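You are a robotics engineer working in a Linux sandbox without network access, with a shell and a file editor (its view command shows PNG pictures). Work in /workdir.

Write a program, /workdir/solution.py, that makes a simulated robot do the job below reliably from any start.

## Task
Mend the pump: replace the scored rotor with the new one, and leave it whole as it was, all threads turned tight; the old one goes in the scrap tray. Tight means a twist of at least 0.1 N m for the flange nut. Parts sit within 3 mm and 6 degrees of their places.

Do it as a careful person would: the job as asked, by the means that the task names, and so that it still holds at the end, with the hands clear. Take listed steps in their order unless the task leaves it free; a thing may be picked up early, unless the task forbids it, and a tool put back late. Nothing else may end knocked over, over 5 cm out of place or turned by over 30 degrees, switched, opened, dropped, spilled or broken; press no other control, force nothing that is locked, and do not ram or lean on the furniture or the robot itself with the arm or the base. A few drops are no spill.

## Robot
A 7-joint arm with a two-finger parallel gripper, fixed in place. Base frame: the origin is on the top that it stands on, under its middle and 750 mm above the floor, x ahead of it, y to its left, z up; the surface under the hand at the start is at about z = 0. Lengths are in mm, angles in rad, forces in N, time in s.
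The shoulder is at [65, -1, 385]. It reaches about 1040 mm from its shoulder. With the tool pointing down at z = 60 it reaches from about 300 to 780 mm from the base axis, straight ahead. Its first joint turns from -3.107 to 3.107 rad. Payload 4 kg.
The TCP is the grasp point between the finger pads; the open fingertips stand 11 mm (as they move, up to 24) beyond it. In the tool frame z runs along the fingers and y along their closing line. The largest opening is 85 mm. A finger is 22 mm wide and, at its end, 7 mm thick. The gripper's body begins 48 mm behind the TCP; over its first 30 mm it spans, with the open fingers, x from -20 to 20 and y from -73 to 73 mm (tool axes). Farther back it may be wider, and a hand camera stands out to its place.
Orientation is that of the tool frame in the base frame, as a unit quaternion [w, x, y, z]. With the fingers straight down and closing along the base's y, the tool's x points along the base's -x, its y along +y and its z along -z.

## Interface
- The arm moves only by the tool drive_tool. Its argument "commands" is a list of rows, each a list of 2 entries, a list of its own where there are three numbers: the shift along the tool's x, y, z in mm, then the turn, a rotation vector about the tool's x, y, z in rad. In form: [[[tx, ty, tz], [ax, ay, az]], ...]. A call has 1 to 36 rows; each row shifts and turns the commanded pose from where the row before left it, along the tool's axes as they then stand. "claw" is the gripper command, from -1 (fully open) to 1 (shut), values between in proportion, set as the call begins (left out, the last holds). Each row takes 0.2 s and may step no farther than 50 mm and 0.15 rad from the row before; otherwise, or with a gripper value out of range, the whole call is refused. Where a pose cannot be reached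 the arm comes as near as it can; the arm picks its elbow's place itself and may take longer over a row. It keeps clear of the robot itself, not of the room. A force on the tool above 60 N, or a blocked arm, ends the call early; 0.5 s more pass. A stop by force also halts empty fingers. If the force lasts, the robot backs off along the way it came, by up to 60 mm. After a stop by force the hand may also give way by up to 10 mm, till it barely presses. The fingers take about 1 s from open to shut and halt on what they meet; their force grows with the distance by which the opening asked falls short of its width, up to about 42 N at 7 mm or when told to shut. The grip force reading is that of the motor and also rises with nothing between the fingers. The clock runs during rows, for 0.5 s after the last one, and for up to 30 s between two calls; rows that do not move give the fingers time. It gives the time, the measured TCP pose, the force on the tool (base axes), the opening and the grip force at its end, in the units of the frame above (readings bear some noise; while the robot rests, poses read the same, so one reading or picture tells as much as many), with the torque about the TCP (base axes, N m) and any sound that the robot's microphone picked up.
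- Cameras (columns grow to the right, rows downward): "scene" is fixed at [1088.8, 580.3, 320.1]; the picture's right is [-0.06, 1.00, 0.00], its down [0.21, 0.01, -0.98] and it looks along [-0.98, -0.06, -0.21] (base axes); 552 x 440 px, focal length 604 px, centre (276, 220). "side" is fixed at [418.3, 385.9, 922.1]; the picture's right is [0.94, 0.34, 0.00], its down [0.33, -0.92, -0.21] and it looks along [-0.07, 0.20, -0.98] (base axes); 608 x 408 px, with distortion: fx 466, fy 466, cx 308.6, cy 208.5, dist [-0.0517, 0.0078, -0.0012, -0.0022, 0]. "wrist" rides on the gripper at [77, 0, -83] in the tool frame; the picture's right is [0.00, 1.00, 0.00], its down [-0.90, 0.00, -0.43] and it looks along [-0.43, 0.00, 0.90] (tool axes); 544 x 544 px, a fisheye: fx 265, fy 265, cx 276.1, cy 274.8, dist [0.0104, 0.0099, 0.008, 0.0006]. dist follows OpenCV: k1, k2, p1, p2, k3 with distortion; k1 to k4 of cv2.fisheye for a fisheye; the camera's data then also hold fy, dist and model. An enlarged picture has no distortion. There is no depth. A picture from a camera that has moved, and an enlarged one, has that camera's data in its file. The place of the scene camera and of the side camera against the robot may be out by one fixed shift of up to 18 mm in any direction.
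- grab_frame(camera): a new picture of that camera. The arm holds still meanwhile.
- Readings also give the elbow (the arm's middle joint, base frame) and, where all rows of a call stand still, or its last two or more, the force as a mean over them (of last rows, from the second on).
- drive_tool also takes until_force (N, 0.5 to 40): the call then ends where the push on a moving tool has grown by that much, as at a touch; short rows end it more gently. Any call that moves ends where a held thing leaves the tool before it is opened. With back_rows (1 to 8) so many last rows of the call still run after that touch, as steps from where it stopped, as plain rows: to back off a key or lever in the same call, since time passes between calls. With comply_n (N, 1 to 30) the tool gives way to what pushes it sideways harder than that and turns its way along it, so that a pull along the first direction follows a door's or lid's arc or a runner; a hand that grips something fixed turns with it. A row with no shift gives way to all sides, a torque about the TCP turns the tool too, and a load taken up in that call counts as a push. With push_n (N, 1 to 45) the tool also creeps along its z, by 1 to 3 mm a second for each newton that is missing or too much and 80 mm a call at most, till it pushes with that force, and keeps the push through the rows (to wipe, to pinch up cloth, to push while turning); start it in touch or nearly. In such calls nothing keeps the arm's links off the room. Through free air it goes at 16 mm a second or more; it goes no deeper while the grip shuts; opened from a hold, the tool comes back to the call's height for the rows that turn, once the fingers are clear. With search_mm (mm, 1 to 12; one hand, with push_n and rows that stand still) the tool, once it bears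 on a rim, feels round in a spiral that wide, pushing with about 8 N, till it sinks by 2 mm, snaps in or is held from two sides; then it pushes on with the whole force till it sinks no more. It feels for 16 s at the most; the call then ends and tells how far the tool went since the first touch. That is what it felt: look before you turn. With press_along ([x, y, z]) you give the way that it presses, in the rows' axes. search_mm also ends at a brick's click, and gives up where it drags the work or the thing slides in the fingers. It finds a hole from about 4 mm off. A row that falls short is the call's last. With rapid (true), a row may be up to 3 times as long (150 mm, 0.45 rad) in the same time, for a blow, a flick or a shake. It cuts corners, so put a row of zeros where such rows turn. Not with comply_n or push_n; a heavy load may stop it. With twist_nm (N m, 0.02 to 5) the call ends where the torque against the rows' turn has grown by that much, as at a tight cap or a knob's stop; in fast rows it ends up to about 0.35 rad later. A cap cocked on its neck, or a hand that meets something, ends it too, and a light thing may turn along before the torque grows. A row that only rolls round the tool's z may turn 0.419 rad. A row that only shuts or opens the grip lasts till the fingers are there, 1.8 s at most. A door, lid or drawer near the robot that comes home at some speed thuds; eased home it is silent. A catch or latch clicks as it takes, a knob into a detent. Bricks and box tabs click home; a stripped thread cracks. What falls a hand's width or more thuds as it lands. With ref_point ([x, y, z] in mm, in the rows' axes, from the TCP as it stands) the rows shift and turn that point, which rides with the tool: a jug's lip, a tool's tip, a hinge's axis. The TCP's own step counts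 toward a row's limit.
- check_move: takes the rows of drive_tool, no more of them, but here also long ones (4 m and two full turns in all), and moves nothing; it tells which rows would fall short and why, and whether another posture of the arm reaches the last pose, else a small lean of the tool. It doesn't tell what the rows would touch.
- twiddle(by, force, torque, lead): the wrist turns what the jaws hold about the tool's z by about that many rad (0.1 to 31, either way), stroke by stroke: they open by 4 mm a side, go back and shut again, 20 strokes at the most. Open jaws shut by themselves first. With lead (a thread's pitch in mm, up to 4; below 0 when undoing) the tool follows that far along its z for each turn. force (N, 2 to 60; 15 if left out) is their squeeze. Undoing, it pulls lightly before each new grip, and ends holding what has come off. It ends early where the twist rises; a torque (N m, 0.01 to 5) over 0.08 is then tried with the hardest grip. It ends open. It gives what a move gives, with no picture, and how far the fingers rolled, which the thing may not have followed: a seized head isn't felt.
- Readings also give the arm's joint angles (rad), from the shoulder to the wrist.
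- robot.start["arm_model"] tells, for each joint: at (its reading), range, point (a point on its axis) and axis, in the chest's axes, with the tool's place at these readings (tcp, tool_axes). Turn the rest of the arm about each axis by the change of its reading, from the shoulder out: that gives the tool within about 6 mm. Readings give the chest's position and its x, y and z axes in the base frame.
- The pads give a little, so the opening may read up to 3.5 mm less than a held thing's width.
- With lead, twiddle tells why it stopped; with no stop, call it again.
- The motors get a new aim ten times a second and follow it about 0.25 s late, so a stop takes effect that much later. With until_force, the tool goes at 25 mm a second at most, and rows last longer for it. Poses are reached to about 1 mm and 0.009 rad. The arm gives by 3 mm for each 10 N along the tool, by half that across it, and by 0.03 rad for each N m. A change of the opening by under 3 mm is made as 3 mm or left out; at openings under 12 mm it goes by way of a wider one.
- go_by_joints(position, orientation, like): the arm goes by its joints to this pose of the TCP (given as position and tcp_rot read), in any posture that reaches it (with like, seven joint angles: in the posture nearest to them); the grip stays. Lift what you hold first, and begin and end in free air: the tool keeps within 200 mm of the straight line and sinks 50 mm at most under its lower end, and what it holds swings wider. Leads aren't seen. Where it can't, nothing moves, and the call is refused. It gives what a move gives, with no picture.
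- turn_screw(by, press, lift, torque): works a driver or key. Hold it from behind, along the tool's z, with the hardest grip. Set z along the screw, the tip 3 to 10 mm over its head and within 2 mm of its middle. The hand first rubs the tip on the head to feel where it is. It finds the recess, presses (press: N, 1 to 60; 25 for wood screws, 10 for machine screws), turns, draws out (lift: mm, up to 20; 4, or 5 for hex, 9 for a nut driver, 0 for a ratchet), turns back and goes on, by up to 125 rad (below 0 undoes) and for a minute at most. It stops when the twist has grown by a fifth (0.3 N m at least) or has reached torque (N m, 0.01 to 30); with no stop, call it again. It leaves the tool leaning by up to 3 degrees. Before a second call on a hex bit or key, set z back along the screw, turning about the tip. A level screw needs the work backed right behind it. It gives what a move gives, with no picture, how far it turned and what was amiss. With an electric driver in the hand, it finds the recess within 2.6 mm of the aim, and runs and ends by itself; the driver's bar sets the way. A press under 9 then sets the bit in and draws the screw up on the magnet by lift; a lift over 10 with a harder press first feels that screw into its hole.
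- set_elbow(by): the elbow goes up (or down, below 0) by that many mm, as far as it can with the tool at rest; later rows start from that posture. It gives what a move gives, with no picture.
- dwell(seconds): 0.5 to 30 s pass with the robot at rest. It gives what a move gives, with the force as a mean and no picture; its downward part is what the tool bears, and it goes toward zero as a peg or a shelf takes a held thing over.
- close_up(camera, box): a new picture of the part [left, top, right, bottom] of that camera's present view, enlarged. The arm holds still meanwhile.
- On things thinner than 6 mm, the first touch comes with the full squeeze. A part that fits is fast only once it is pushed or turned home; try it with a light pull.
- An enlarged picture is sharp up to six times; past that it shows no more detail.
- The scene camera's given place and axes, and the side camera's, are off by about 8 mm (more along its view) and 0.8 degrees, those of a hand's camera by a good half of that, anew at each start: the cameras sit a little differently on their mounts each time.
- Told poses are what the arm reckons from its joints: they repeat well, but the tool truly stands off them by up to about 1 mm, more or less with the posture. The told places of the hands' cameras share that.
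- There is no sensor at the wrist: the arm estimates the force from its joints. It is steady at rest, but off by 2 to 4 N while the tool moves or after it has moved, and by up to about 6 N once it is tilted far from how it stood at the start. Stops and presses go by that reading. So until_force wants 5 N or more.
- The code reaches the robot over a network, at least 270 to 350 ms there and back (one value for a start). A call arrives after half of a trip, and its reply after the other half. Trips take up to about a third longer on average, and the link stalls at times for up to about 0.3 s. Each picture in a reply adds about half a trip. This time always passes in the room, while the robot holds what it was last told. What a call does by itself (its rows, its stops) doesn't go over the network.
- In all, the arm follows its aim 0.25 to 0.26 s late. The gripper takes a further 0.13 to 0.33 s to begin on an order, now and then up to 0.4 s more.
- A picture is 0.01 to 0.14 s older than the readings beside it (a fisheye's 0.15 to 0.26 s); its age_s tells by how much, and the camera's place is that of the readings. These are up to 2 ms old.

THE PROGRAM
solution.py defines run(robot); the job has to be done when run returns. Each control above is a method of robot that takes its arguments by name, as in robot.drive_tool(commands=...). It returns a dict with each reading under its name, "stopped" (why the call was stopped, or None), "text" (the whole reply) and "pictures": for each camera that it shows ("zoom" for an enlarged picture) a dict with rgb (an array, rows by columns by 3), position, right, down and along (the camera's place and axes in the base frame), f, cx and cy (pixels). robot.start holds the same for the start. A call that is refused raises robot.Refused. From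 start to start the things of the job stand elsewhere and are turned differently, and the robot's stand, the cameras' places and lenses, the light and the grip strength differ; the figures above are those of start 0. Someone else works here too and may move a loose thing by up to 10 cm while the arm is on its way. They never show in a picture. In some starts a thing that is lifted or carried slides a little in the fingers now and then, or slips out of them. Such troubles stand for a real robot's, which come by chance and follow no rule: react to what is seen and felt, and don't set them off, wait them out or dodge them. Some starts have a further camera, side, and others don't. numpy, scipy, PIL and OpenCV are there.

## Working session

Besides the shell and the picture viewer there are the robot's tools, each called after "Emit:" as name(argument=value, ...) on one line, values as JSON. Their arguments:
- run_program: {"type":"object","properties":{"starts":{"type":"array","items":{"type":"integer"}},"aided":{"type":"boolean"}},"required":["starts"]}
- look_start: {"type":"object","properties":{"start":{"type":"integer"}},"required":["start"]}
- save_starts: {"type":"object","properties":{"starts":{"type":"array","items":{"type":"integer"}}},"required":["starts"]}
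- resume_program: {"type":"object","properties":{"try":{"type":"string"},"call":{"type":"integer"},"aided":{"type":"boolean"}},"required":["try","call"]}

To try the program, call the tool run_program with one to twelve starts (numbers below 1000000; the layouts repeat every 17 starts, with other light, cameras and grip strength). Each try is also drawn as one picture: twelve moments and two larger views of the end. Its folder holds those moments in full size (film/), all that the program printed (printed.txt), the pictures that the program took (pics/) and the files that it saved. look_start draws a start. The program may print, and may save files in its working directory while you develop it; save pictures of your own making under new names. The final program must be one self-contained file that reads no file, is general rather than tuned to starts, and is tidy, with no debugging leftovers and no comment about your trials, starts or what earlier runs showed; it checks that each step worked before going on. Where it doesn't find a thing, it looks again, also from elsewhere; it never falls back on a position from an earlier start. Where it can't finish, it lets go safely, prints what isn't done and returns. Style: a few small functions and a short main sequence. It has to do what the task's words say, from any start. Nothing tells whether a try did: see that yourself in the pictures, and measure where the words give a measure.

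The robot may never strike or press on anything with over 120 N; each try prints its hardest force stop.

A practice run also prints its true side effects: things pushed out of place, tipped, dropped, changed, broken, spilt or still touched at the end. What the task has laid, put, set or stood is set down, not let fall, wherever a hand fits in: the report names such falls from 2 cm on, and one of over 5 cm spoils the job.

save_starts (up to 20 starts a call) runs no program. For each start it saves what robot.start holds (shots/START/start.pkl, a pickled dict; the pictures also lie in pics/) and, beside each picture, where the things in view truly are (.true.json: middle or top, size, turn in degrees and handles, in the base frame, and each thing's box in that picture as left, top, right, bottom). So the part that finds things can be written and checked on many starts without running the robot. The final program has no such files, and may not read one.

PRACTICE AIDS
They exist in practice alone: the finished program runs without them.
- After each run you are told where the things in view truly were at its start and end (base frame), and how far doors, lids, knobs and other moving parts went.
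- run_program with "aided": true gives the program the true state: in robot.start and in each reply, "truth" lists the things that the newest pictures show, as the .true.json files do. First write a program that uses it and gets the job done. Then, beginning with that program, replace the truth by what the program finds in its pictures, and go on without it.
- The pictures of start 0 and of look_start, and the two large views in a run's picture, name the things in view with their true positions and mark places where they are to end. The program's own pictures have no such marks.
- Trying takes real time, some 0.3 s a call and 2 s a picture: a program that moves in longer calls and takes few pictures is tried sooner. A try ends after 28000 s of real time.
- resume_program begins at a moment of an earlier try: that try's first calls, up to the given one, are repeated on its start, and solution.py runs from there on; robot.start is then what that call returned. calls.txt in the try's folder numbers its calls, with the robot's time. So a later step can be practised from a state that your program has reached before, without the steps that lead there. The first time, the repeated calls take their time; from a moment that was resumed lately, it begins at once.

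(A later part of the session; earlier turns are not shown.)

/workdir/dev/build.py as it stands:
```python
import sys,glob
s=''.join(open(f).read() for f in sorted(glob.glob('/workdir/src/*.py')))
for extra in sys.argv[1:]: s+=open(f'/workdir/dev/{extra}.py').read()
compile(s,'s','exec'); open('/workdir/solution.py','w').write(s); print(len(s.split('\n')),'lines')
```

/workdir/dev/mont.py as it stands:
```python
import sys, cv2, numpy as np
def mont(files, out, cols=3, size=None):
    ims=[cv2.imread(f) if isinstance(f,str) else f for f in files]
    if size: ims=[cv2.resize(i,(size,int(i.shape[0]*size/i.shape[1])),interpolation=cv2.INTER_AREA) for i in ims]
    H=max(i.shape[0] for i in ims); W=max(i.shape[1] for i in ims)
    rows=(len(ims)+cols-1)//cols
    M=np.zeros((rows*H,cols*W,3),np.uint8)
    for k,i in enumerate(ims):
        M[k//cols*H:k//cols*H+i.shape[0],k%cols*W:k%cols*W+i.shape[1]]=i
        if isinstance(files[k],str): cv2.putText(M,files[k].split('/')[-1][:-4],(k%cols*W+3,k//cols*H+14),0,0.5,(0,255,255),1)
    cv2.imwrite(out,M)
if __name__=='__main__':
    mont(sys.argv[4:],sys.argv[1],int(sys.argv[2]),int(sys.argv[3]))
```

```bash
cd /workdir; cat src/d_hand.py src/e_bench.py
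```

```text
# ---------------------------------------------------------------- the hand

FLIP = pose(turn=(np.pi, 0, 0))
STILL = [[0, 0, 0], [0, 0, 0]]


class Mishap(Exception):
    """A step went wrong; another try may mend it."""


def down(place, heading, lean=0.0):
    """The hand pointing down with its camera toward the heading and its wrist leaning away."""
    return pose(place) @ spin(heading) @ tip(-lean)


class Hand:
    """The arm. The hand's frame sits at the TCP, with z back up the fingers and x toward the camera."""

    def __init__(self, robot):
        self.robot, self.mount = robot, np.zeros(6)
        self.load, self.grasp, self.held_width, self.strength = None, None, 0, 30
        model = robot.start['arm_model']
        joints = np.array(model['point'])
        self.shoulder = joints[0] * [1, 1, 0] + robot.start['chest position']
        self.arm_length = norm(joints[3] - joints[1]) + norm(joints[5] - joints[3])
        self.wrist = UP * norm(joints[5] - model['tcp'])
        self.note(robot.start)
        self.aim = self.tool
        self.lens = View(robot.start['pictures']['wrist'], self.tool, self.opening, self.mount)

    def note(self, reply):
        """Takes in the readings of a reply and notices a lost load."""
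        turn = Rotation.from_quat(np.roll(reply['tcp_rot'], -1)).as_rotvec()
        self.tool = pose(reply['position'], turn) @ FLIP
        if reply['stopped']:
            self.aim = self.tool
        self.opening, self.roll = reply['width'], reply['joint angles'][6]
        if self.load:
            self.load.where = self.tool @ self.grasp
            if self.opening < self.held_width - 6:
                self.load, self.aim = None, self.tool
                raise Mishap('it slipped out of the fingers')
        return reply

    def azimuth(self, place):
        return np.arctan2(place[1] - self.shoulder[1], place[0] - self.shoulder[0])

    def reaches(self, target):
        return norm(apply(target, self.wrist) - self.shoulder) < self.arm_length - 12

    def rows_to(self, target, step):
        """Rows along a straight line, turning the way round that the last joint allows."""
        start, line = self.aim, target[:3, 3] - self.aim[:3, 3]
        turn = wrap(yaw_of(target) - yaw_of(start))
        if abs(turn) > 0.3:
            here, there = self.azimuth(start[:3, 3]), self.azimuth(target[:3, 3])
            roll = self.roll + wrap(yaw_of(start) - here - self.roll)
            turn = wrap(yaw_of(target) - there) - roll + wrap(there - here)
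        lean = turn_of(inv(spin(turn) @ start) @ target)
        count = int(max(norm(line) / step, (abs(turn) + norm(lean)) / 0.14)) + 1
        path = [pose(start[:3, 3] + part * line) @ spin(part * turn) @ pose(-start[:3, 3]) @ start
                @ pose(turn=part * lean) @ FLIP for part in np.linspace(0, 1, count + 1)]
        steps = [inv(before) @ after for before, after in zip(path, path[1:])]
        return [[step[:3, 3].tolist(), turn_of(step).tolist()] for step in steps]

    def go(self, target, step=35, touch=0):
        """Moves to a pose. Given a force of touch, it stops at that and tells whether it did."""
        rows = self.rows_to(target, step) + [STILL] * (0 if touch else 2)
        options, self.aim = {'until_force': touch} if touch else {}, target
        for first in range(0, len(rows), 36):
            reply = self.note(self.robot.drive_tool(commands=rows[first:first + 36], **options))
            if reply['stopped'] and touch:
                return True
            if reply['stopped']:
                raise Mishap(reply['stopped'])
        lag = inv(target) @ self.tool
        if norm(lag[:3, 3]) > 8 + touch / 2:
            self.aim = self.tool
            raise Mishap('the arm fell short')
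        if not touch:
            self.aim = target @ pose(0.4 * lag[:3, 3], 0.4 * turn_of(lag))
        return False

    def jaws(self, opening):
        return self.note(self.robot.drive_tool(commands=[STILL], claw=1 - 2 * min(opening, 85) / 85))

    def open(self, opening):
        self.load = None
        self.jaws(opening)

    def hold(self, part):
        """Shuts the fingers on a part and notes how it lies in them."""
        self.strength = self.jaws(0)['grip_force']
        if not part.width - 3 < self.opening < part.width + 6:
            self.open(self.opening + 12)
            raise Mishap('the fingers missed it')
        self.load, self.grasp, self.held_width = part, inv(self.tool) @ part.where, self.opening

    def twiddle(self, by, **options):
        """Turns a nut on its thread; gives the reason for stopping, if any."""
        reply = self.note(self.robot.twiddle(by=by, lead=PITCH * np.sign(by), force=30, **options))
        self.aim = self.tool
        return reply['stopped'] or ''

    def look(self, point=None, radius=0):
        """A picture: the whole view, or the part within a radius of a point, enlarged."""
        self.note(self.robot.dwell(seconds=0.6))
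        if point is None:
            reply = self.robot.grab_frame(camera='wrist')
        else:
            self.lens.remount(self.mount)
            point = apply(self.lens.tool @ inv(self.tool), point)
            size = np.array(self.lens.rgb.shape[1::-1])
            half = np.clip(radius * self.lens.scale(point), 45, size.min() / 3)
            middle = np.clip(self.lens.project(point), half, size - half)
            box = np.r_[middle - half, middle + half].astype(int).tolist()
            reply = self.robot.close_up(camera='wrist', box=box)
        return View(next(iter(reply['pictures'].values())), self.tool, self.opening, self.mount)

    def check_load(self):
        """Looks at how the held part lies in the fingers now."""
        part = self.load
        view = self.look(apply(part.where, UP * part.shape.height / 2), part.shape.size + 8)
        turns = [self.tool @ tip(angle) @ self.grasp for angle in (-0.3, -0.15, 0, 0.15, 0.3)]
        footings = [part.footing() + z * UP for z in (-4, 0, 4)]
        where, share = recognise([view], part, turns + search([view], part.shape, turns, footings, 8))
        if share < LIKELY:
            raise Mishap('it cannot be made out in the fingers')
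        part.where, self.grasp = where, inv(self.tool) @ where


# ---------------------------------------------------------------- the bench

LEVELS = (0, TRAY_FLOOR, BODY_TOP, COVER_TOP)


def sits(part, seat):
    return norm(part.where[:3, 3] - seat[:3, 3]) < 3 and tilt_of(part.where) < 0.07


class Bench:
    """What is known of the job. The pump's frame has x along the studs and free table toward -y."""

    def __init__(self, hand):
        self.hand, self.heading, self.failed = hand, yaw_of(hand.tool), []
        self.table = grid(hand.shoulder * [1, 1, 0], 200, 4)
        self.bare = np.zeros(self.table.shape[:2], bool)
        self.pump = Part('pump', PUMP, STEEL_OR_BLUE)
        self.ring = Part('outer ring', RING, STEEL, play=LEVEL)
        self.tray = Part('scrap tray', TRAY, RED, play=LEVEL)
        self.cover = Part('cover', COVER, STEEL, 32, 12, [2.65, np.pi])
        self.old = Part('scored rotor', ROTOR, BROWN, 14, 32.5, [0.55, 1.83])
        self.new = Part('new rotor', ROTOR, STEEL, 14, 32.5, [0.55, 1.83])
        self.nuts = [Part(f'nut {number}', NUT, BRASS, 13, 3.8, [1.8, np.pi]) for number in (1, 2)]

    def others(self, part):
        things = [self.tray, self.cover, self.old, self.new, *self.nuts]
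        return [thing for thing in things if thing is not part and thing.where is not None]

    def obstacles(self, part):
        """Points on the edges of all known things but this one."""
        things = [(thing.shape, thing.where) for thing in self.others(part)] + [(BODY, self.pump.where)]
        return np.vstack([apply(where, shape.rims[:, :3]) for shape, where in things])

    def travel(self, target):
        """Goes up, across and down to a pose, high enough to clear what lies on the way."""
        hand, load = self.hand, self.hand.load
        start, level = hand.tool, max(hand.tool[2, 3], target[2, 3])
        if self.pump.where is not None and apart(start, target) > 3:
            points, path = self.obstacles(load), np.linspace(start[:2, 3], target[:2, 3], 40)
            width = load.shape.radius + 18 if load else 70
            near = norm(points[:, None, :2] - path, axis=2).min(1) < width
            hang = max(end[2, 3] - load.shape.footing(end @ hand.grasp)[2] if load else 30
                       for end in (start, target))
            level = max(level, points[near, 2].max(initial=35) + 7 + max(hang, 28))
        for stop in (shift(z=level - start[2, 3]) @ start, shift(z=level - target[2, 3]) @ target, target):
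            if not np.allclose(stop, hand.tool, atol=np.array([0.02, 0.02, 0.02, 1.5])):
                hand.go(stop, step=15 if load else 40)

    def lookout(self, place, height=330):
        """A pose high over a place, drawn in toward the robot as far as its reach asks."""
        out = (place - self.hand.shoulder) * [1, 1, 0]
        place = self.hand.shoulder * [1, 1, 0] + unit(out) * np.clip(norm(out), 350, 560)
        return down(place + height * UP, self.heading)

    def vantage(self, place, back):
        """A pose for a close look at a place, so far back toward the camera's side."""
        target = down([*place[:2], 135], self.heading) @ shift(x=back)
        if self.hand.reaches(target):
            return target
        return down([*place[:2], 10], self.hand.azimuth(place), 0.5) @ shift(x=back - 40, z=130)

    def survey(self):
        """Takes a whole picture and notes where it shows bare table."""
        view = self.hand.look()
        shown = view.shows(self.table) & (norm(self.table - view.eye, axis=-1) < 1.8 * view.eye[2])
        self.bare[shown] = is_table(view.plan(self.table, 4))[shown]
        return view

    def pick_out(self, views, part, turns, footings, span):
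        """Recognises a part, but takes no other known part of its kind for it."""
        guesses = search(views, part.shape, turns, footings, span)
        where, share = recognise(views, part, guesses + [part.where] * (part.where is not None))
        twins = [other for other in self.others(part) if other.colour == part.colour]
        if share and any(norm(other.where[:3, 3] - where[:3, 3]) < 6 for other in twins):
            return None, 0
        return where, share

    def examine(self, part, wide=False):
        """Looks closely from two sides where the part should be, or all round there if wide."""
        shape, place, span, views = part.shape, part.footing(), 50 if wide else 8, []
        for back in (60, 0):
            self.travel(self.vantage(place, back))
            if wide and self.hand.opening < 80:
                self.hand.open(85)
            middle = [*place[:2], 30] if wide else apply(part.where, UP * shape.height / 2)
            views.append(self.hand.look(np.array(middle), shape.size + span))
            if not wide and sits(part, self.pump.where @ shift(z=ROTOR_SEAT)):
                views[-1].floor = BODY_TOP - 4
        trials = [([part.where @ turn for turn in shape.turns([0])], [place[2]])]
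        if wide:
            trials = [(shape.turns([0, *part.rests]), LEVELS),
                      (shape.turns(np.arange(0.25, 3, 0.25)), range(0, 60, 12))]
        best, best_share = None, LIKELY
        for turns, levels in trials:
            where, share = self.pick_out(views, part, turns, [np.r_[place[:2], z] for z in levels], span)
            if share > best_share:
                best, best_share = where, share
            if share > SURE:
                break
        if best is not None:
            part.where = best
        return best is not None

    def sightings(self, part, lookouts):
        """Poses at which the part seems to be, as seen from one high pose after another."""
        shape = part.shape
        turns, levels = shape.turns([0, *part.rests]), LEVELS[::2] if part.rests else [0]
        for lookout in lookouts:
            self.travel(lookout)
            for place in likely_places(self.survey(), part)[:6]:
                self.travel(lookout)
                view = self.hand.look(place, shape.size + 35)
                footings = [view.at_level(place, z + shape.height / 3) * [1, 1, 0] + z * UP for z in levels]
                where, share = self.pick_out([view], part, turns, footings, 10 + shape.size / 2)
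                if share > LIKELY and 280 < norm((where[:3, 3] - self.hand.shoulder)[:2]) < 950:
                    yield where

    def confirm(self, part, doubt=False):
        """Whether the part is at or near its noted place; in doubt, the look all round comes first."""
        if not doubt and self.examine(part):
            return True
        self.examine(part, wide=True)
        return self.examine(part)

    def locate(self, part, doubt=False):
        """Finds a part: about where it was last, else anywhere on the table."""
        if part.where is not None and self.confirm(part, doubt):
            return
        places = apply(self.pump.where, [(-100, 0, 0), (60, -120, 0), (-250, -60, 0), (-60, -280, 0)])
        for part.where in self.sightings(part, map(self.lookout, places)):
            if self.confirm(part):
                return
        raise Mishap('it is nowhere to be seen')

    def free_spot(self, wish, room):
        """The nearest place to the wish with that much bare table all round, well within reach."""
        clear = 4 * cv2.distanceTransform(self.bare.astype(np.uint8), cv2.DIST_L2, 5)
        reach = norm((self.table - self.hand.shoulder)[..., :2], axis=-1)
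        spots = self.table[(clear > room) & (reach > 380) & (reach < 670)]
        spots = spots[KDTree(self.obstacles(self.hand.load)[:, :2]).query(spots[:, :2])[0] > room]
        if not len(spots):
            raise Mishap('there is no free table to set it on')
        return spots[norm(spots - wish, axis=1).argmin()]
```

```bash
cd /workdir; cat src/f_job.py
```

```text
# ---------------------------------------------------------------- handling parts

def grasp_pose(part, back, side):
    """The hand, with these z and y axes, holding the part by what stands above its shoulder."""
    axis, target = part.where[:3, 2], np.eye(4)
    target[:3, :3] = np.transpose([np.cross(side, back), side, back])
    slant = np.arccos(np.clip(back @ axis, -1, 1))
    corner = apply(part.where, UP * part.shoulder) + max(11 - 14 * slant, -6) * np.cross(axis, side)
    target = pose(corner) @ target @ shift(11, 0, finger_reach(part.width))
    tips = [(x, y, -finger_reach(part.width)) for x in (-11, 11) for y in (-part.width, part.width)]
    sunk = part.footing()[2] + 1.5 - apply(target, tips)[:, 2].min()
    return target @ shift(z=max(sunk, 0) / back[2])


def grasp_choices(bench, part, first):
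    """Grasps in order of merit: along the part's axis, from straight above, then from the sides."""
    axis, folds = part.where[:3, 2], part.shape.folds

    def across(backs):
        return [grasp_pose(part, back, sense * unit(np.cross(back, axis)))
                for sense in (1, -1) for back in backs if back @ axis < 0.99]

    sides = [(part.where @ spin(2 * np.pi * fold / folds))[:3, 0] for fold in range(folds)]
    along = [grasp_pose(part, axis, side) for side in sides if tilt_of(part.where) < 0.65]
    along.sort(key=lambda at: abs(wrap(yaw_of(at) - bench.heading)))
    leans = [down(UP, way, lean)[:3, 2] for lean in (0.3, 0.55) for way in np.arange(8) * np.pi / 4]
    return across(first)[:1] + along + across([UP]) + across(leans)


def plan_grasp(bench, part, first):
    """The best grasp in reach that has not failed before, is clear and keeps to the free side."""
    points, to_pump = bench.obstacles(part), inv(bench.pump.where)
    limit = max(apply(to_pump, part.footing())[1] + 35, 100)

    def drawbacks(at):
        failures = sum(np.allclose(at, old, atol=np.array([0.25, 0.25, 0.25, 10])) for old in bench.failed)
        overhang = apply(to_pump @ at, [(110, 0, 83), (0, 0, 250)])[:, 1].max() - limit
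        return 30 * failures + in_hand(apply(inv(at), points), part.width + 13).sum() + max(overhang, 0)

    grasps = list(filter(bench.hand.reaches, grasp_choices(bench, part, first)))
    if not grasps:
        raise Mishap('it is out of reach')
    return min(grasps, key=drawbacks)


def approach(bench, part, first=()):
    """Brings the open fingers round the part, noting on the way where the table is free."""
    hand = bench.hand
    if tilt_of(part.where) < 0.05:
        part.where = pose(part.where[:3, 3]) @ spin(yaw_of(part.where))
    bench.survey()
    target = plan_grasp(bench, part, first)
    bench.failed.append(target)
    hand.open(part.width + 13)
    bench.travel(target @ shift(z=35))
    if hand.go(target, step=5, touch=10):
        raise Mishap('the fingers met something on the way down')
    bench.failed.pop()


def take(bench, part, first=()):
    approach(bench, part, first)
    bench.hand.hold(part)


def set_down(bench, place, heading, lean):
    """Lowers the load onto a place till it bears, and lets go."""
    hand, attitude = bench.hand, down((0, 0, 0), heading, lean)
    target = pose(place - hand.load.shape.footing(attitude @ hand.grasp)) @ attitude
    bench.travel(shift(z=35) @ target)
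    if hand.go(shift(z=10) @ target, step=5, touch=10):
        raise Mishap('something is in the way of setting it down')
    hand.go(shift(z=-7) @ target, step=1.5, touch=6)
    hand.open(hand.opening + 14)


def put_aside(bench):
    """Sets the load on free table, turned as near to upright as the hand can lean."""
    hand, pump = bench.hand, bench.pump.where
    slant = np.arctan2(hand.grasp[0, 2], hand.grasp[2, 2])
    if abs(slant) < 0.2:
        along = np.clip(apply(inv(pump), hand.load.footing())[0], -50, 50)
        spot = bench.free_spot(apply(pump, (1.6 * along, -90, 0)), max(hand.load.shape.radius + 12, 45))
        set_down(bench, spot, bench.heading, slant)
    else:
        spot = bench.free_spot(apply(pump, (0, -200, 0)), 100)
        set_down(bench, spot, hand.azimuth(spot), 0 if -2.6 < slant < 0 else min(abs(slant), 1.15))


def line_up(bench, seat, height):
    """Holds the load so high over its seat; gives the hand's pose at which it will be seated."""
    hand = bench.hand
    turn = bench.heading + yaw_of(hand.grasp) - yaw_of(seat)
    seat = seat @ spin(turn - wrap(turn, hand.load.shape.folds))
    bench.travel(shift(z=height) @ seat @ inv(hand.grasp))
    hand.check_load()
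    if tilt_of(hand.grasp) > 0.2:
        raise Mishap('it has tipped in the fingers')
    target = seat @ inv(hand.grasp)
    hand.go(shift(z=height) @ target)
    return target


def insert(bench, part, seat, height):
    """Takes a part and pushes it home from above; one that can't be held straight is stood up."""
    hand = bench.hand
    take(bench, part)
    if tilt_of(hand.grasp) > 0.2:
        return put_aside(bench)
    for _ in range(3):
        target = line_up(bench, seat, height)
        hand.go(shift(z=-13) @ target, step=1.5, touch=18)
        if part.where[2, 3] < seat[2, 3] + 2:
            return hand.open(part.width + 14)
    raise Mishap('it does not go home')


def pursue(bench, part, done, step):
    """Repeats a step, looking for the part afresh each time, until it is seen to be done."""
    mishaps, doubt = 0, False
    for _ in range(24):
        try:
            if bench.hand.load:
                put_aside(bench)
            bench.locate(part, doubt)
            if done():
                return
            doubt = False
            step()
        except Mishap as mishap:
            print(f'{part.name}: {mishap}')
            mishaps, doubt = mishaps + 1, True
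            if mishaps == 8:
                break
    raise Mishap(f'the {part.name} did not get to its place')


# ---------------------------------------------------------------- the job's steps

def find_pump(bench):
    """Finds the pump from high up, swinging round if need be, and faces it from its free side."""
    hand = bench.hand
    high, axis = shift(z=380 - hand.tool[2, 3]) @ hand.tool, pose(hand.shoulder)
    lookouts = [axis @ spin(angle) @ inv(axis) @ high for angle in (0, -0.5, 0, 0.5, -0.3, -1, 0.3, 1)]
    where = next(bench.sightings(bench.pump, lookouts), None)
    if where is None:
        raise Mishap('the pump is nowhere to be seen')
    bench.travel(bench.lookout(where[:3, 3], 380))
    view = hand.look()
    turned = [pose([*where[:2, 3], 0]) @ spin(yaw_of(where) + half) for half in (0, np.pi)]
    sides = [apply(at, grid((0, -190, 0), 20, 5)) for at in turned]
    free = [is_table(view.plan(side, 5))[view.shows(side)].mean() for side in sides]
    bench.pump.where = turned[int(free[1] > free[0])]
    bench.heading = yaw_of(bench.pump.where) - np.pi / 2
    bench.travel(bench.lookout(where[:3, 3], 380))


def calibrate(bench):
    """Looks at the pump from several poses, to learn its true pose and the camera's."""
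    hand, pump, views, sightings = bench.hand, bench.pump, [], []
    for x, z, turn in ((-40, 260, 0), (0, 200, 2.8), (0, 125, 2.8), (0, 125, 1.4), (45, 125, 0), (-45, 125, 0)):
        target = down(apply(pump.where, (x, 0, z)), bench.heading + turn)
        bench.travel(target)
        view = hand.look(apply(pump.where, 40 * UP), 110)
        footings = [pump.footing() + z * UP for z in (-10, 0, 10)]
        where, share = recognise([view], pump, search([view], PUMP, [pump.where], footings, 30))
        if share > SURE:
            views.append(view)
            sightings.append(where)
            pump.where = pose([*where[:2, 3], 0]) @ spin(yaw_of(where))
    if len(views) < 5:
        raise Mishap('the pump cannot be made out from near')
    for _ in range(3):
        hand.mount, pump.where, spread = solve_mount(views, sightings)
        sightings = [fit([view], PUMP, pump.where, (5, 5, 5, 0.005, 0.005, 0.05), 2)[0] for view in views]
    if spread > 1:
        raise Mishap('the looks at the pump do not agree')
    bench.heading = yaw_of(pump.where) - np.pi / 2
    bench.cover.where, bench.old.where = pump.where @ shift(z=BODY_TOP), pump.where @ shift(z=ROTOR_SEAT)
    for nut, x in zip(bench.nuts, STUDS):
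        nut.where = pump.where @ shift(x, 0, COVER_TOP)


def on_stud(bench, nut):
    """The foot of the stud on which the nut is, if it is on one."""
    for x in STUDS:
        stud = bench.pump.where @ shift(x, 0, COVER_TOP)
        if apart(nut.where, stud) < 2 and nut.where[2, 3] > COVER_TOP - 2 and tilt_of(nut.where) < 0.2:
            return stud
    return None


def take_off(bench, part):
    """Takes a nut or the cover off the pump and stands it on the table."""
    hand = bench.hand

    def step():
        if part.shape is NUT and on_stud(bench, part) is not None:
            approach(bench, part)
            if 'come off' not in hand.twiddle(-31):
                part.where = shift(z=hand.tool[2, 3] - NUT_HANG - part.where[2, 3]) @ part.where
                return
            part.where = hand.tool @ shift(z=-NUT_HANG) @ spin(np.pi / 2)
            hand.hold(part)
            hand.go(shift(z=6) @ hand.tool)
            hand.check_load()
        else:
            take(bench, part)
        put_aside(bench)

    pursue(bench, part, lambda: part.where[2, 3] < 2.5 and tilt_of(part.where) < 0.07, step)


def scrap_rotor(bench):
    """Sets the scored rotor in the tray, the hand leaning so as to reach that far."""
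    hand, rotor, tray = bench.hand, bench.old, bench.tray

    def step():
        heading = hand.azimuth(tray.footing())
        take(bench, rotor, [down(UP, heading, 0.5)[:3, 2]] if tilt_of(rotor.where) < 0.2 else [])
        bench.travel(down(tray.footing() + 115 * UP, heading, 0.5) @ shift(x=-30))
        view = hand.look(tray.footing(), 200)
        where, share = recognise([view], tray, search([view], TRAY, TRAY.turns([0]), [tray.footing()], 110))
        if share < LIKELY:
            raise Mishap('the tray is not where it was')
        tray.where = where
        set_down(bench, apply(down(where[:3, 3], heading), (-12, 0, TRAY_FLOOR)), heading, 0.5)

    def done():
        if apart(rotor.where, bench.pump.where) > 60:
            bench.locate(tray)
        inside = abs(apply(inv(tray.where), rotor.footing())) < (55, 60, TRAY_FLOOR + 4)
        return inside.all()

    pursue(bench, rotor, done, step)


def meshing_seat(bench):
    """The pose in which a rotor meshes with the outer ring as that now lies."""
    pump, ring = bench.pump.where, bench.ring
    bench.travel(bench.vantage(pump[:3, 3], -45))
    view = bench.hand.look(apply(pump, UP * BODY_TOP), 40)
    guesses = search([view], RING, RING.turns([0]), [apply(pump, UP * (BODY_TOP - 1))], 5)
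    where, share = recognise([view], ring, guesses)
    if share > LIKELY:
        ring.where = where
    if ring.where is None:
        raise Mishap('the outer ring cannot be made out')
    local = inv(pump) @ ring.where
    meshing_side = np.pi if local[0, 3] > 0 else 0
    return pump @ shift(z=ROTOR_SEAT) @ spin(wrap(yaw_of(local) - meshing_side, 7) * 7 / 6)


def fit_rotor(bench):
    def step():
        seat = meshing_seat(bench)
        bench.locate(bench.new)
        insert(bench, bench.new, seat, 28)

    pursue(bench, bench.new, lambda: sits(bench.new, bench.pump.where @ shift(z=ROTOR_SEAT)), step)


def fit_cover(bench):
    seat = bench.pump.where @ shift(z=BODY_TOP)
    pursue(bench, bench.cover, lambda: sits(bench.cover, seat), lambda: insert(bench, bench.cover, seat, 48))


def start_nut(bench, nut, stud):
    """Takes a loose nut and sets it on the end of a stud; tells whether it is ready to be turned."""
    hand = bench.hand
    take(bench, nut)
    if tilt_of(hand.grasp) > 0.2:
        return put_aside(bench)
    target = line_up(bench, stud, 14)
    if norm(hand.grasp[:2, 3]) > 1.5 or tilt_of(hand.grasp) > 0.08:
        raise Mishap('it is off the axis of the fingers')
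    if not hand.go(shift(z=3) @ target, step=0.7, touch=5):
        raise Mishap('it did not meet the stud')
    hand.load = None
    return True


def fit_nut(bench, nut, x):
    """Runs a nut down its stud and tightens it, with a torque that the grip can bear."""
    hand, stud, tight = bench.hand, bench.pump.where @ shift(x, 0, COVER_TOP), False

    def step():
        nonlocal tight
        if tight:
            tight = False
            return take_off(bench, nut)
        if on_stud(bench, nut) is not None:
            approach(bench, nut)
        elif not start_nut(bench, nut, stud):
            return
        torque = float(np.clip(0.006 * hand.strength, 0.14, 0.24))
        tight = all('torque' in hand.twiddle(by, torque=torque) for by in (31, 1))
        nut.where = shift(z=max(hand.tool[2, 3] - NUT_HANG - COVER_TOP, 0)) @ stud

    pursue(bench, nut, lambda: tight and sits(nut, stud), step)


def clear_hand(bench):
    """Sets down whatever is still held and lifts the hand away."""
    try:
        if bench.hand.load:
            put_aside(bench)
        bench.hand.go(shift(z=max(220 - bench.hand.tool[2, 3], 1)) @ bench.hand.tool)
    except Mishap as mishap:
        print(f'The hand is not clear: {mishap}')


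def run(robot):
    bench = Bench(Hand(robot))
    steps = [('find the pump', lambda: (find_pump(bench), calibrate(bench))),
             ('find the new rotor and the tray', lambda: [pursue(bench, part, lambda: True, None) for part in (bench.new, bench.tray)]),
             ('take off the nuts', lambda: [take_off(bench, nut) for nut in bench.nuts]),
             ('take off the cover', lambda: take_off(bench, bench.cover)),
             ('scrap the scored rotor', lambda: scrap_rotor(bench)),
             ('fit the new rotor', lambda: fit_rotor(bench)),
             ('fit the cover', lambda: fit_cover(bench)),
             ('tighten the nuts', lambda: [fit_nut(bench, nut, x) for nut, x in zip(bench.nuts, STUDS)])]
    try:
        while steps:
            steps[0][1]()
            steps.pop(0)
        print('The pump is mended.')
    except (Mishap, robot.Refused) as trouble:
        print(f'Stopped: {trouble}. Not done: {", ".join(name for name, _ in steps)}.')
    clear_hand(bench)
```

```bash
cd /workdir; cat dev/debug.py; cat dev/tr.sh; cat dev/L.py; cat dev/sub.py; python3 dev/build.py debug drop; ls runs
```

```text
# ======== development instrumentation (not part of the final file)
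import pickle as _pk, time as _tm, traceback as _tb
_LOG, _T0, _CLK = [], _tm.process_time(), [0]
def _f(T):
    return 'None' if T is None else '[%.1f %.1f %.1f y%.1f t%.1f]' % (*T[:3, 3], np.degrees(yaw_of(T)), np.degrees(tilt_of(T)))
_B = [None]
def _rel(T):
    b = _B[0]
    return _f(T if T is None or b is None or b.pump.where is None else inv(b.pump.where) @ T)
_TXT = []
def _p(*a):
    _TXT.append('%.0f ' % _CLK[0] + ' '.join(str(x) for x in a))
_print = print
def print(*a):
    _p('!!', *a); _print('%.0f' % _CLK[0], *a)
_note = Hand.note
_N = [0]
def _note2(self, reply):
    _CLK[0] = reply['clock']
    try: return _note(self, reply)
    finally:
        if reply['stopped'] or 'rolled' in reply['text'] or 'reach' in reply['text']:
            _p('   call', _N[0], _rel(self.tool), 'F', reply['force'], 'w', reply['width'], reply['grip_force'], reply['stopped'], [l for l in reply['text'].split('\n') if 'rolled' in l or 'reach' in l])
Hand.note = _note2
_look = Hand.look
def _look2(self, *a):
    v = _look(self, *a); v.id = len(_LOG)
    pic = dict(v.picture); pic['rgb'] = cv2.imencode('.jpg', v.rgb, [cv2.IMWRITE_JPEG_QUALITY, 97, cv2.IMWRITE_JPEG_SAMPLING_FACTOR, 0x111111])[1]
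    _LOG.append(dict(pic=pic, tool=v.tool, w=v.opening, mount=self.mount.copy(), call=_N[0], res=[]))
    return v
Hand.look = _look2
_rec = recognise
def recognise(views, part, guesses):
    r = _rec(views, part, guesses)
    _p('  see', part.name, [v.id for v in views], 'n', len(guesses), _rel(r[0]), '%.2f' % r[1], 'cpu %.0f' % (_tm.process_time() - _T0), 'call', _N[0])
    _LOG[views[-1].id]['res'].append((part.name, r, [v.id for v in views], *_S))
    return r
_S, _search = [None, None], search
def search(views, shape, turns, footings, span):
    _S[:] = footings, span
    return _search(views, shape, turns, footings, span)
def _wrap(cls, name, after):
    f = getattr(cls, name) if cls else globals()[name]
    def g(*a, **k):
        r = f(*a, **k); after(r, *a); return r
    setattr(cls, name, g) if cls else globals().__setitem__(name, g)
_wrap(Bench, '__init__', lambda r, b, h: _B.__setitem__(0, b))
_wrap(Hand, 'check_load', lambda r, h: _p('  grasp', _f(h.grasp)))
_wrap(Hand, 'hold', lambda r, h, p: _p(' hold', p.name, _f(h.grasp), 'w', h.opening, h.strength, 'call', _N[0]))
_wrap(None, 'solve_mount', lambda r, *a: _p('  mount', r[0].round(3), _f(r[1]), '%.2f' % r[2]))
for _n in ('take_off', 'scrap_rotor', 'fit_rotor', 'fit_cover', 'fit_nut'):
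    _wrap(None, _n, lambda r, *a, n=_n: _p('DONE', n, 'call', _N[0]))
class _Robot:
    def __init__(s, r): s.r, s.start, s.Refused = r, r.start, r.Refused
    def __getattr__(s, n):
        def call(**k):
            _N[0] += 1
            return getattr(s.r, n)(**k)
        return call
_run = run
def run(robot):
    try: _run(_Robot(robot))
    except Exception: print(_tb.format_exc())
    _print('cpu %.0f' % (_tm.process_time() - _T0))
    open('trace.txt', 'w').write('\n'.join(_TXT) + '\n')
    _pk.dump((_LOG, None if _B[0] is None else _B[0].pump.where), open('log.pkl', 'wb'))
#!/bin/bash
# run t0 t1
awk -v a=$2 -v b=$3 '$1>=a && $1<=b' /workdir/runs/$1/trace.txt | sed -e 's/the force on the tool changed by as much as was asked.*/TOUCH/' -e 's/; the commanded pose is now the measured one//' -e 's/ cpu [0-9]*//' | cut -c1-${4:-150}
import sys,pickle
sys.path.insert(0,'/workdir/dev')
from mont import mont
for f in ('a_geometry','b_parts','c_vision'): exec(compile(open(f'/workdir/src/{f}.py').read(),f,'exec'))
np.set_printoptions(suppress=True,linewidth=200,precision=2)
class Log:
    def __init__(s,name):
        s.L,s.P=pickle.load(open(f'/workdir/runs/{name}/log.pkl','rb')); s.name=name
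    def v(s,i,mount=None):
        e=s.L[i]; pic=dict(e['pic']); pic['rgb']=cv2.imdecode(pic['rgb'],1)
        return View(pic,e['tool'],e['w'],e['mount'] if mount is None else mount)
    def rel(s,T):
        if T is None: return 'None'
        T=inv(s.P)@T
        return '[%.1f %.1f %.1f y%.1f t%.1f]' % (*T[:3, 3], np.degrees(yaw_of(T)), np.degrees(tilt_of(T)))
    def im(s,i,size=544,over=True):
        v=s.v(i); items=[(SH[n.rstrip(' 12')],r[0]) for n,r,*_ in s.L[i]['res'] if r[0] is not None] if over else []
        im=draw(v,items); im=cv2.resize(im,(size,size),interpolation=cv2.INTER_AREA)
        cv2.putText(im,f'{s.name} #{i} '+' '.join('%.2f'%r[1][1] for r in s.L[i]['res']),(4,16),0,0.5,(0,255,255),1); return im
SH={'pump':PUMP,'nut':NUT,'cover':COVER,'new rotor':ROTOR,'scored rotor':ROTOR,'outer ring':RING,'scrap tray':TRAY}
def draw(v,items,k=2):
    im=cv2.resize(v.rgb[:,:,::-1],None,fx=k,fy=k,interpolation=cv2.INTER_CUBIC)
    for sh,T in items:
        P,_=v.outline(sh,T); Q=v.match(sh,T,0.35)[0]
        for S,c in((P,(255,0,255)),(Q,(0,255,0))):
            if len(S):
                for u in v.project(apply(T,S)): cv2.circle(im,tuple(np.round(((u+0.5)*k-0.5)*16).astype(int)),14*k,c,-1,cv2.LINE_AA,4)
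    return im
def sub(p,pairs):
    s=open('/workdir/'+p).read()
    for a,b in pairs:
        assert s.count(a)==1,(p,a,s.count(a))
        s=s.replace(a,b)
    open('/workdir/'+p,'w').write(s)
1159 lines
002_start0
003_start0
004_start0
005_start0
006_start0
007_start0
008_start0
009_start0
010_start0
011_start1
011_start10
011_start13
011_start14
011_start15
011_start3
011_start5
011_start8
012_start3
013_start3
014_start14
015_start14
015_start2
015_start4
015_start6
016_start11
016_start12
016_start16
016_start2
016_start4
016_start6
016_start7
016_start9
017_start0
017_start1
017_start10
017_start12
017_start13
017_start15
017_start16
017_start2
017_start3
017_start5
017_start7
017_start8
```

Emit:
run_program(starts=[0,1,3,5,7,8,10,12])

```text
start 0: the program ran to its end; ended at 1763 s after 682 calls; force stops 0; side effects: none; picture: runs/018_start0/film.png
truly, at the start (base frame, mm): new rotor middle [153.0, 451.0, 33.0], turned 165.0 degrees; pump cover middle [325.0, 537.0, 49.0], turned 45.0 degrees; flange nut middle [290.0, 502.0, 51.0], turned 45.0 degrees; flange nut middle [361.0, 573.0, 51.0], turned 45.0 degrees; scored rotor middle [325.0, 537.0, 46.0], turned 45.0 degrees; pump scrap top [452.0, 693.0, 4.0], turned 45.0 degrees; red flat connector middle [-3.0, 258.0, 8.0], turned -45.0 degrees; blue flat connector middle [32.0, 223.0, 8.0], turned -45.0 degrees; leaflet middle [138.0, 764.0, 133.0], turned 44.0 degrees; yellow flat connector middle [67.0, 188.0, 8.0], turned -45.0 degrees
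truly, at the end (base frame, mm): outer rotor middle [323.0, 536.0, 29.0], turned 45.0 degrees; new rotor middle [157.0, 553.0, 16.0], turned 22.0 degrees; pump cover middle [447.0, 384.0, 13.0], turned 45.0 degrees; flange nut middle [331.0, 411.0, 5.0], turned 105.0 degrees; flange nut middle [448.0, 527.0, 5.0], turned -75.0 degrees; scored rotor middle [455.0, 696.0, 20.0], turned -120.0 degrees; pump scrap top [455.0, 696.0, 4.0], turned 45.0 degrees; leaflet middle [138.0, 764.0, 133.0], turned 44.0 degrees; red flat connector middle [-3.0, 258.0, 8.0], turned -45.0 degrees; scrap tray middle [455.0, 696.0, 16.0], turned 45.0 degrees; blue flat connector middle [32.0, 223.0, 8.0], turned -45.0 degrees; yellow flat connector middle [67.0, 188.0, 8.0], turned -45.0 degrees
676 cover: dropped on purpose
720 cover: the fingers met something on the way down
760 cover: the fingers met something on the way down
800 cover: the fingers met something on the way down
846 cover: the fingers met something on the way down
894 cover: the fingers met something on the way down
995 scored rotor: dropped on purpose
1191 new rotor: dropped on purpose
1304 new rotor: the fingers met something on the way down
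1382 new rotor: the fingers met something on the way down
1459 new rotor: the fingers met something on the way down
1534 new rotor: the fingers met something on the way down
1609 new rotor: the fingers met something on the way down
1686 new rotor: the fingers met something on the way down
1760 new rotor: the fingers met something on the way down
1760 Stopped: the new rotor did not get to its place. Not done: fit the new rotor, fit the cover, tighten the nuts.
cpu 398

start 1: the program ran to its end; ended at 1004 s after 350 calls; force stops 0; side effects: none; picture: runs/018_start1/film.png
truly, at the start (base frame, mm): new rotor middle [500.0, 443.0, 33.0], turned 1.0 degrees; pump cover middle [325.0, 537.0, 49.0], turned 45.0 degrees; flange nut middle [290.0, 502.0, 51.0], turned 45.0 degrees; flange nut middle [361.0, 573.0, 51.0], turned 45.0 degrees; scored rotor middle [325.0, 537.0, 46.0], turned 45.0 degrees; pump scrap top [452.0, 693.0, 4.0], turned 45.0 degrees
truly, at the end (base frame, mm): outer rotor middle [323.0, 536.0, 29.0], turned 45.0 degrees; new rotor middle [503.0, 443.0, 33.0], turned -5.0 degrees; pump cover middle [427.0, 396.0, 13.0], turned 70.0 degrees; flange nut middle [332.0, 413.0, 5.0], turned 105.0 degrees; flange nut middle [466.0, 572.0, 5.0], turned -75.0 degrees; scored rotor middle [325.0, 537.0, 46.0], turned 45.0 degrees; pump scrap top [452.0, 693.0, 4.0], turned 45.0 degrees; leaflet middle [135.0, 592.0, 133.0], turned 43.0 degrees; scrap tray middle [452.0, 693.0, 16.0], turned 45.0 degrees
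624 nut 2: dropped on purpose
680 cover: dropped on purpose
746 cover: the fingers met something on the way down
790 cover: the fingers met something on the way down
834 cover: the fingers met something on the way down
875 cover: the fingers met something on the way down
912 cover: the fingers met something on the way down
953 cover: the fingers met something on the way down
1001 cover: the fingers met something on the way down
1001 Stopped: the cover did not get to its place. Not done: take off the cover, scrap the scored rotor, fit the new rotor, fit the cover, tighten the nuts.
cpu 165

start 3: the program ran to its end; ended at 1459 s after 598 calls; force stops 0; side effects: none; picture: runs/018_start3/film.png
truly, at the start (base frame, mm): new rotor middle [102.0, 463.0, 33.0], turned -82.0 degrees; pump cover middle [290.0, 502.0, 49.0], turned 45.0 degrees; flange nut middle [254.0, 467.0, 51.0], turned 45.0 degrees; flange nut middle [325.0, 537.0, 51.0], turned 45.0 degrees; scored rotor middle [290.0, 502.0, 46.0], turned 45.0 degrees; pump scrap top [417.0, 658.0, 4.0], turned 45.0 degrees; leaflet middle [57.0, 627.0, 133.0], turned 44.0 degrees; red flat connector middle [-39.0, 223.0, 8.0], turned -45.0 degrees; blue flat connector middle [-3.0, 188.0, 8.0], turned -45.0 degrees
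truly, at the end (base frame, mm): outer rotor middle [288.0, 500.0, 29.0], turned 44.0 degrees; new rotor middle [290.0, 309.0, 30.0], turned 3.0 degrees; pump cover middle [461.0, 440.0, 13.0], turned 45.0 degrees; flange nut middle [232.0, 407.0, 5.0], turned 103.0 degrees; flange nut middle [430.0, 358.0, 5.0], turned -166.0 degrees; scored rotor middle [414.0, 644.0, 34.0], turned -123.0 degrees; pump scrap top [417.0, 658.0, 4.0], turned 45.0 degrees; yellow flat connector middle [32.0, 152.0, 8.0], turned -45.0 degrees; blue flat connector middle [-3.0, 188.0, 8.0], turned -45.0 degrees; red flat connector middle [-39.0, 223.0, 8.0], turned -45.0 degrees; leaflet middle [57.0, 627.0, 133.0], turned 44.0 degrees; scrap tray middle [417.0, 658.0, 16.0], turned 45.0 degrees
366 nut 1: dropped on purpose
684 nut 2: dropped on purpose
786 cover: dropped on purpose
882 scored rotor: dropped on purpose
1042 new rotor: dropped on purpose
1096 new rotor: the fingers missed it
1150 new rotor: the fingers missed it
1205 new rotor: the fingers missed it
1304 new rotor: the arm fell short
1352 new rotor: the arm fell short
1400 new rotor: the arm fell short
1456 new rotor: the arm fell short
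1456 Stopped: the new rotor did not get to its place. Not done: fit the new rotor, fit the cover, tighten the nuts.
1459 The hand is not clear: the arm fell short
cpu 301

start 5: the program ran to its end; ended at 675 s after 194 calls; force stops 0; side effects: pump nut1 is still touched; picture: runs/018_start5/film.png
truly, at the start (base frame, mm): new rotor middle [110.0, 388.0, 33.0], turned -45.0 degrees; pump cover middle [325.0, 537.0, 49.0], turned 45.0 degrees; flange nut middle [290.0, 502.0, 51.0], turned 45.0 degrees; flange nut middle [361.0, 573.0, 51.0], turned 45.0 degrees; scored rotor middle [325.0, 537.0, 46.0], turned 45.0 degrees; pump scrap top [452.0, 693.0, 4.0], turned 45.0 degrees; leaflet middle [123.0, 673.0, 133.0], turned 35.0 degrees; red flat connector middle [-3.0, 258.0, 8.0], turned -45.0 degrees; blue flat connector middle [32.0, 223.0, 8.0], turned -45.0 degrees; yellow flat connector middle [67.0, 188.0, 8.0], turned -45.0 degrees
truly, at the end (base frame, mm): new rotor middle [110.0, 388.0, 33.0], turned -45.0 degrees; pump cover middle [325.0, 537.0, 49.0], turned 45.0 degrees; flange nut middle [337.0, 413.0, 5.0], turned 105.0 degrees; flange nut middle [395.0, 600.0, 5.0], turned 62.0 degrees; scored rotor middle [325.0, 537.0, 46.0], turned 45.0 degrees; pump scrap top [452.0, 693.0, 4.0], turned 45.0 degrees; scrap tray middle [452.0, 693.0, 16.0], turned 45.0 degrees; leaflet middle [123.0, 673.0, 133.0], turned 35.0 degrees; bolt middle [622.0, 863.0, 9.0], turned 45.0 degrees
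626 nut 2: dropped on purpose
675 nut 2: there is no free table to set it on
675 nut 2: there is no free table to set it on
675 nut 2: there is no free table to set it on
675 nut 2: there is no free table to set it on
675 nut 2: there is no free table to set it on
675 nut 2: there is no free table to set it on
675 nut 2: there is no free table to set it on
675 Stopped: the nut 2 did not get to its place. Not done: take off the nuts, take off the cover, scrap the scored rotor, fit the new rotor, fit the cover, tighten the nuts.
675 The hand is not clear: there is no free table to set it on
cpu 32

start 7: the program ran to its end; ended at 2116 s after 903 calls; force stops 0; side effects: none; picture: runs/018_start7/film.png
truly, at the start (base frame, mm): new rotor middle [221.0, 330.0, 33.0], turned 117.0 degrees; pump cover middle [255.0, 537.0, 49.0], turned 45.0 degrees; flange nut middle [219.0, 502.0, 51.0], turned 45.0 degrees; flange nut middle [290.0, 573.0, 51.0], turned 45.0 degrees; scored rotor middle [255.0, 537.0, 46.0], turned 45.0 degrees; pump scrap top [382.0, 693.0, 4.0], turned 45.0 degrees
truly, at the end (base frame, mm): outer rotor middle [253.0, 536.0, 29.0], turned 46.0 degrees; new rotor middle [251.0, 546.0, 53.0], turned 113.0 degrees; pump cover middle [345.0, 452.0, 13.0], turned 45.0 degrees; flange nut middle [264.0, 412.0, 5.0], turned 105.0 degrees; flange nut middle [366.0, 535.0, 5.0], turned -31.0 degrees; scored rotor middle [377.0, 685.0, 20.0], turned -32.0 degrees; pump scrap top [382.0, 693.0, 4.0], turned 45.0 degrees
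608 nut 2: dropped on purpose
662 cover: dropped on purpose
747 scored rotor: dropped on purpose
948 new rotor: dropped on purpose
1121 new rotor: it is nowhere to be seen
1291 new rotor: it is nowhere to be seen
1461 new rotor: it is nowhere to be seen
1626 new rotor: it is nowhere to be seen
1787 new rotor: it is nowhere to be seen
1949 new rotor: it is nowhere to be seen
2112 new rotor: it is nowhere to be seen
2112 Stopped: the new rotor did not get to its place. Not done: fit the new rotor, fit the cover, tighten the nuts.
cpu 636

start 8: the program ran to its end; ended at 1453 s after 542 calls; force stops 0; side effects: none; picture: runs/018_start8/film.png
truly, at the start (base frame, mm): new rotor middle [-4.0, 427.0, 33.0], turned -153.0 degrees; pump cover middle [219.0, 502.0, 49.0], turned 45.0 degrees; flange nut middle [184.0, 467.0, 51.0], turned 45.0 degrees; flange nut middle [255.0, 537.0, 51.0], turned 45.0 degrees; scored rotor middle [219.0, 502.0, 46.0], turned 45.0 degrees; pump scrap top [346.0, 658.0, 4.0], turned 45.0 degrees
truly, at the end (base frame, mm): outer rotor middle [217.0, 500.0, 29.0], turned 44.0 degrees; new rotor middle [-4.0, 427.0, 33.0], turned -153.0 degrees; pump cover middle [325.0, 411.0, 13.0], turned 45.0 degrees; flange nut middle [239.0, 403.0, 5.0], turned 125.0 degrees; flange nut middle [345.0, 495.0, 5.0], turned 105.0 degrees; scored rotor middle [201.0, 497.0, 43.0], turned -79.0 degrees; pump scrap top [346.0, 658.0, 4.0], turned 45.0 degrees
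352 nut 1: dropped on purpose
664 cover: it slipped out of the fingers
757 scored rotor: dropped on purpose
854 scored rotor: it is nowhere to be seen
955 scored rotor: it is nowhere to be seen
1050 scored rotor: it is nowhere to be seen
1154 scored rotor: it is nowhere to be seen
1252 scored rotor: it is nowhere to be seen
1351 scored rotor: it is nowhere to be seen
1449 scored rotor: it is nowhere to be seen
1449 Stopped: the scored rotor did not get to its place. Not done: scrap the scored rotor, fit the new rotor, fit the cover, tighten the nuts.
cpu 377

start 10: the program ran to its end; ended at 1080 s after 420 calls; force stops 0; side effects: none; picture: runs/018_start10/film.png
truly, at the start (base frame, mm): new rotor middle [304.0, 598.0, 33.0], turned -160.0 degrees; pump cover middle [361.0, 502.0, 49.0], turned 45.0 degrees; flange nut middle [325.0, 467.0, 51.0], turned 45.0 degrees; flange nut middle [396.0, 537.0, 51.0], turned 45.0 degrees; scored rotor middle [361.0, 502.0, 46.0], turned 45.0 degrees; pump scrap top [488.0, 658.0, 4.0], turned 45.0 degrees; red flat connector middle [32.0, 223.0, 8.0], turned -45.0 degrees; leaflet middle [209.0, 725.0, 133.0], turned 43.0 degrees; blue flat connector middle [67.0, 188.0, 8.0], turned -45.0 degrees; yellow flat connector middle [103.0, 152.0, 8.0], turned -45.0 degrees
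truly, at the end (base frame, mm): outer rotor middle [358.0, 500.0, 29.0], turned 45.0 degrees; new rotor middle [304.0, 598.0, 33.0], turned -160.0 degrees; pump cover middle [453.0, 412.0, 13.0], turned 45.0 degrees; flange nut middle [373.0, 381.0, 5.0], turned 105.0 degrees; flange nut middle [485.0, 492.0, 5.0], turned -75.0 degrees; scored rotor middle [353.0, 484.0, 43.0], turned 47.0 degrees; pump scrap top [488.0, 658.0, 4.0], turned 45.0 degrees; leaflet middle [209.0, 725.0, 133.0], turned 43.0 degrees; scrap tray middle [488.0, 658.0, 16.0], turned 45.0 degrees
752 scored rotor: dropped on purpose
822 scored rotor: the fingers missed it
864 scored rotor: the fingers missed it
905 scored rotor: the fingers missed it
948 scored rotor: the fingers missed it
991 scored rotor: the fingers missed it
1035 scored rotor: the fingers missed it
1078 scored rotor: the fingers missed it
1078 Stopped: the scored rotor did not get to its place. Not done: scrap the scored rotor, fit the new rotor, fit the cover, tighten the nuts.
cpu 109

start 12: the program ran to its end; ended at 978 s after 330 calls; force stops 0; side effects: none; picture: runs/018_start12/film.png
truly, at the start (base frame, mm): new rotor middle [240.0, 575.0, 33.0], turned 82.0 degrees; pump cover middle [361.0, 573.0, 49.0], turned 45.0 degrees; flange nut middle [325.0, 537.0, 51.0], turned 45.0 degrees; flange nut middle [396.0, 608.0, 51.0], turned 45.0 degrees; scored rotor middle [361.0, 573.0, 46.0], turned 45.0 degrees; pump scrap top [488.0, 728.0, 4.0], turned 45.0 degrees; red flat connector middle [32.0, 294.0, 8.0], turned -45.0 degrees; blue flat connector middle [67.0, 258.0, 8.0], turned -45.0 degrees; leaflet middle [130.0, 724.0, 133.0], turned 35.0 degrees; yellow flat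 connector middle [103.0, 223.0, 8.0], turned -45.0 degrees
truly, at the end (base frame, mm): new rotor middle [240.0, 575.0, 33.0], turned 82.0 degrees; pump cover middle [361.0, 573.0, 49.0], turned 45.0 degrees; flange nut middle [366.0, 459.0, 5.0], turned -50.0 degrees; flange nut middle [420.0, 588.0, 11.0], turned 34.0 degrees; scored rotor middle [361.0, 573.0, 46.0], turned 45.0 degrees; pump scrap top [488.0, 728.0, 4.0], turned 45.0 degrees; scrap tray middle [488.0, 728.0, 16.0], turned 45.0 degrees; leaflet middle [130.0, 724.0, 133.0], turned 35.0 degrees; bolt middle [657.0, 898.0, 9.0], turned 45.0 degrees
363 nut 1: dropped on purpose
641 nut 2: dropped on purpose
690 nut 2: the fingers missed it
741 nut 2: the fingers missed it
788 nut 2: the fingers missed it
834 nut 2: the fingers missed it
881 nut 2: the fingers missed it
927 nut 2: the fingers missed it
975 nut 2: the fingers missed it
975 Stopped: the nut 2 did not get to its place. Not done: take off the nuts, take off the cover, scrap the scored rotor, fit the new rotor, fit the cover, tighten the nuts.
cpu 142
```

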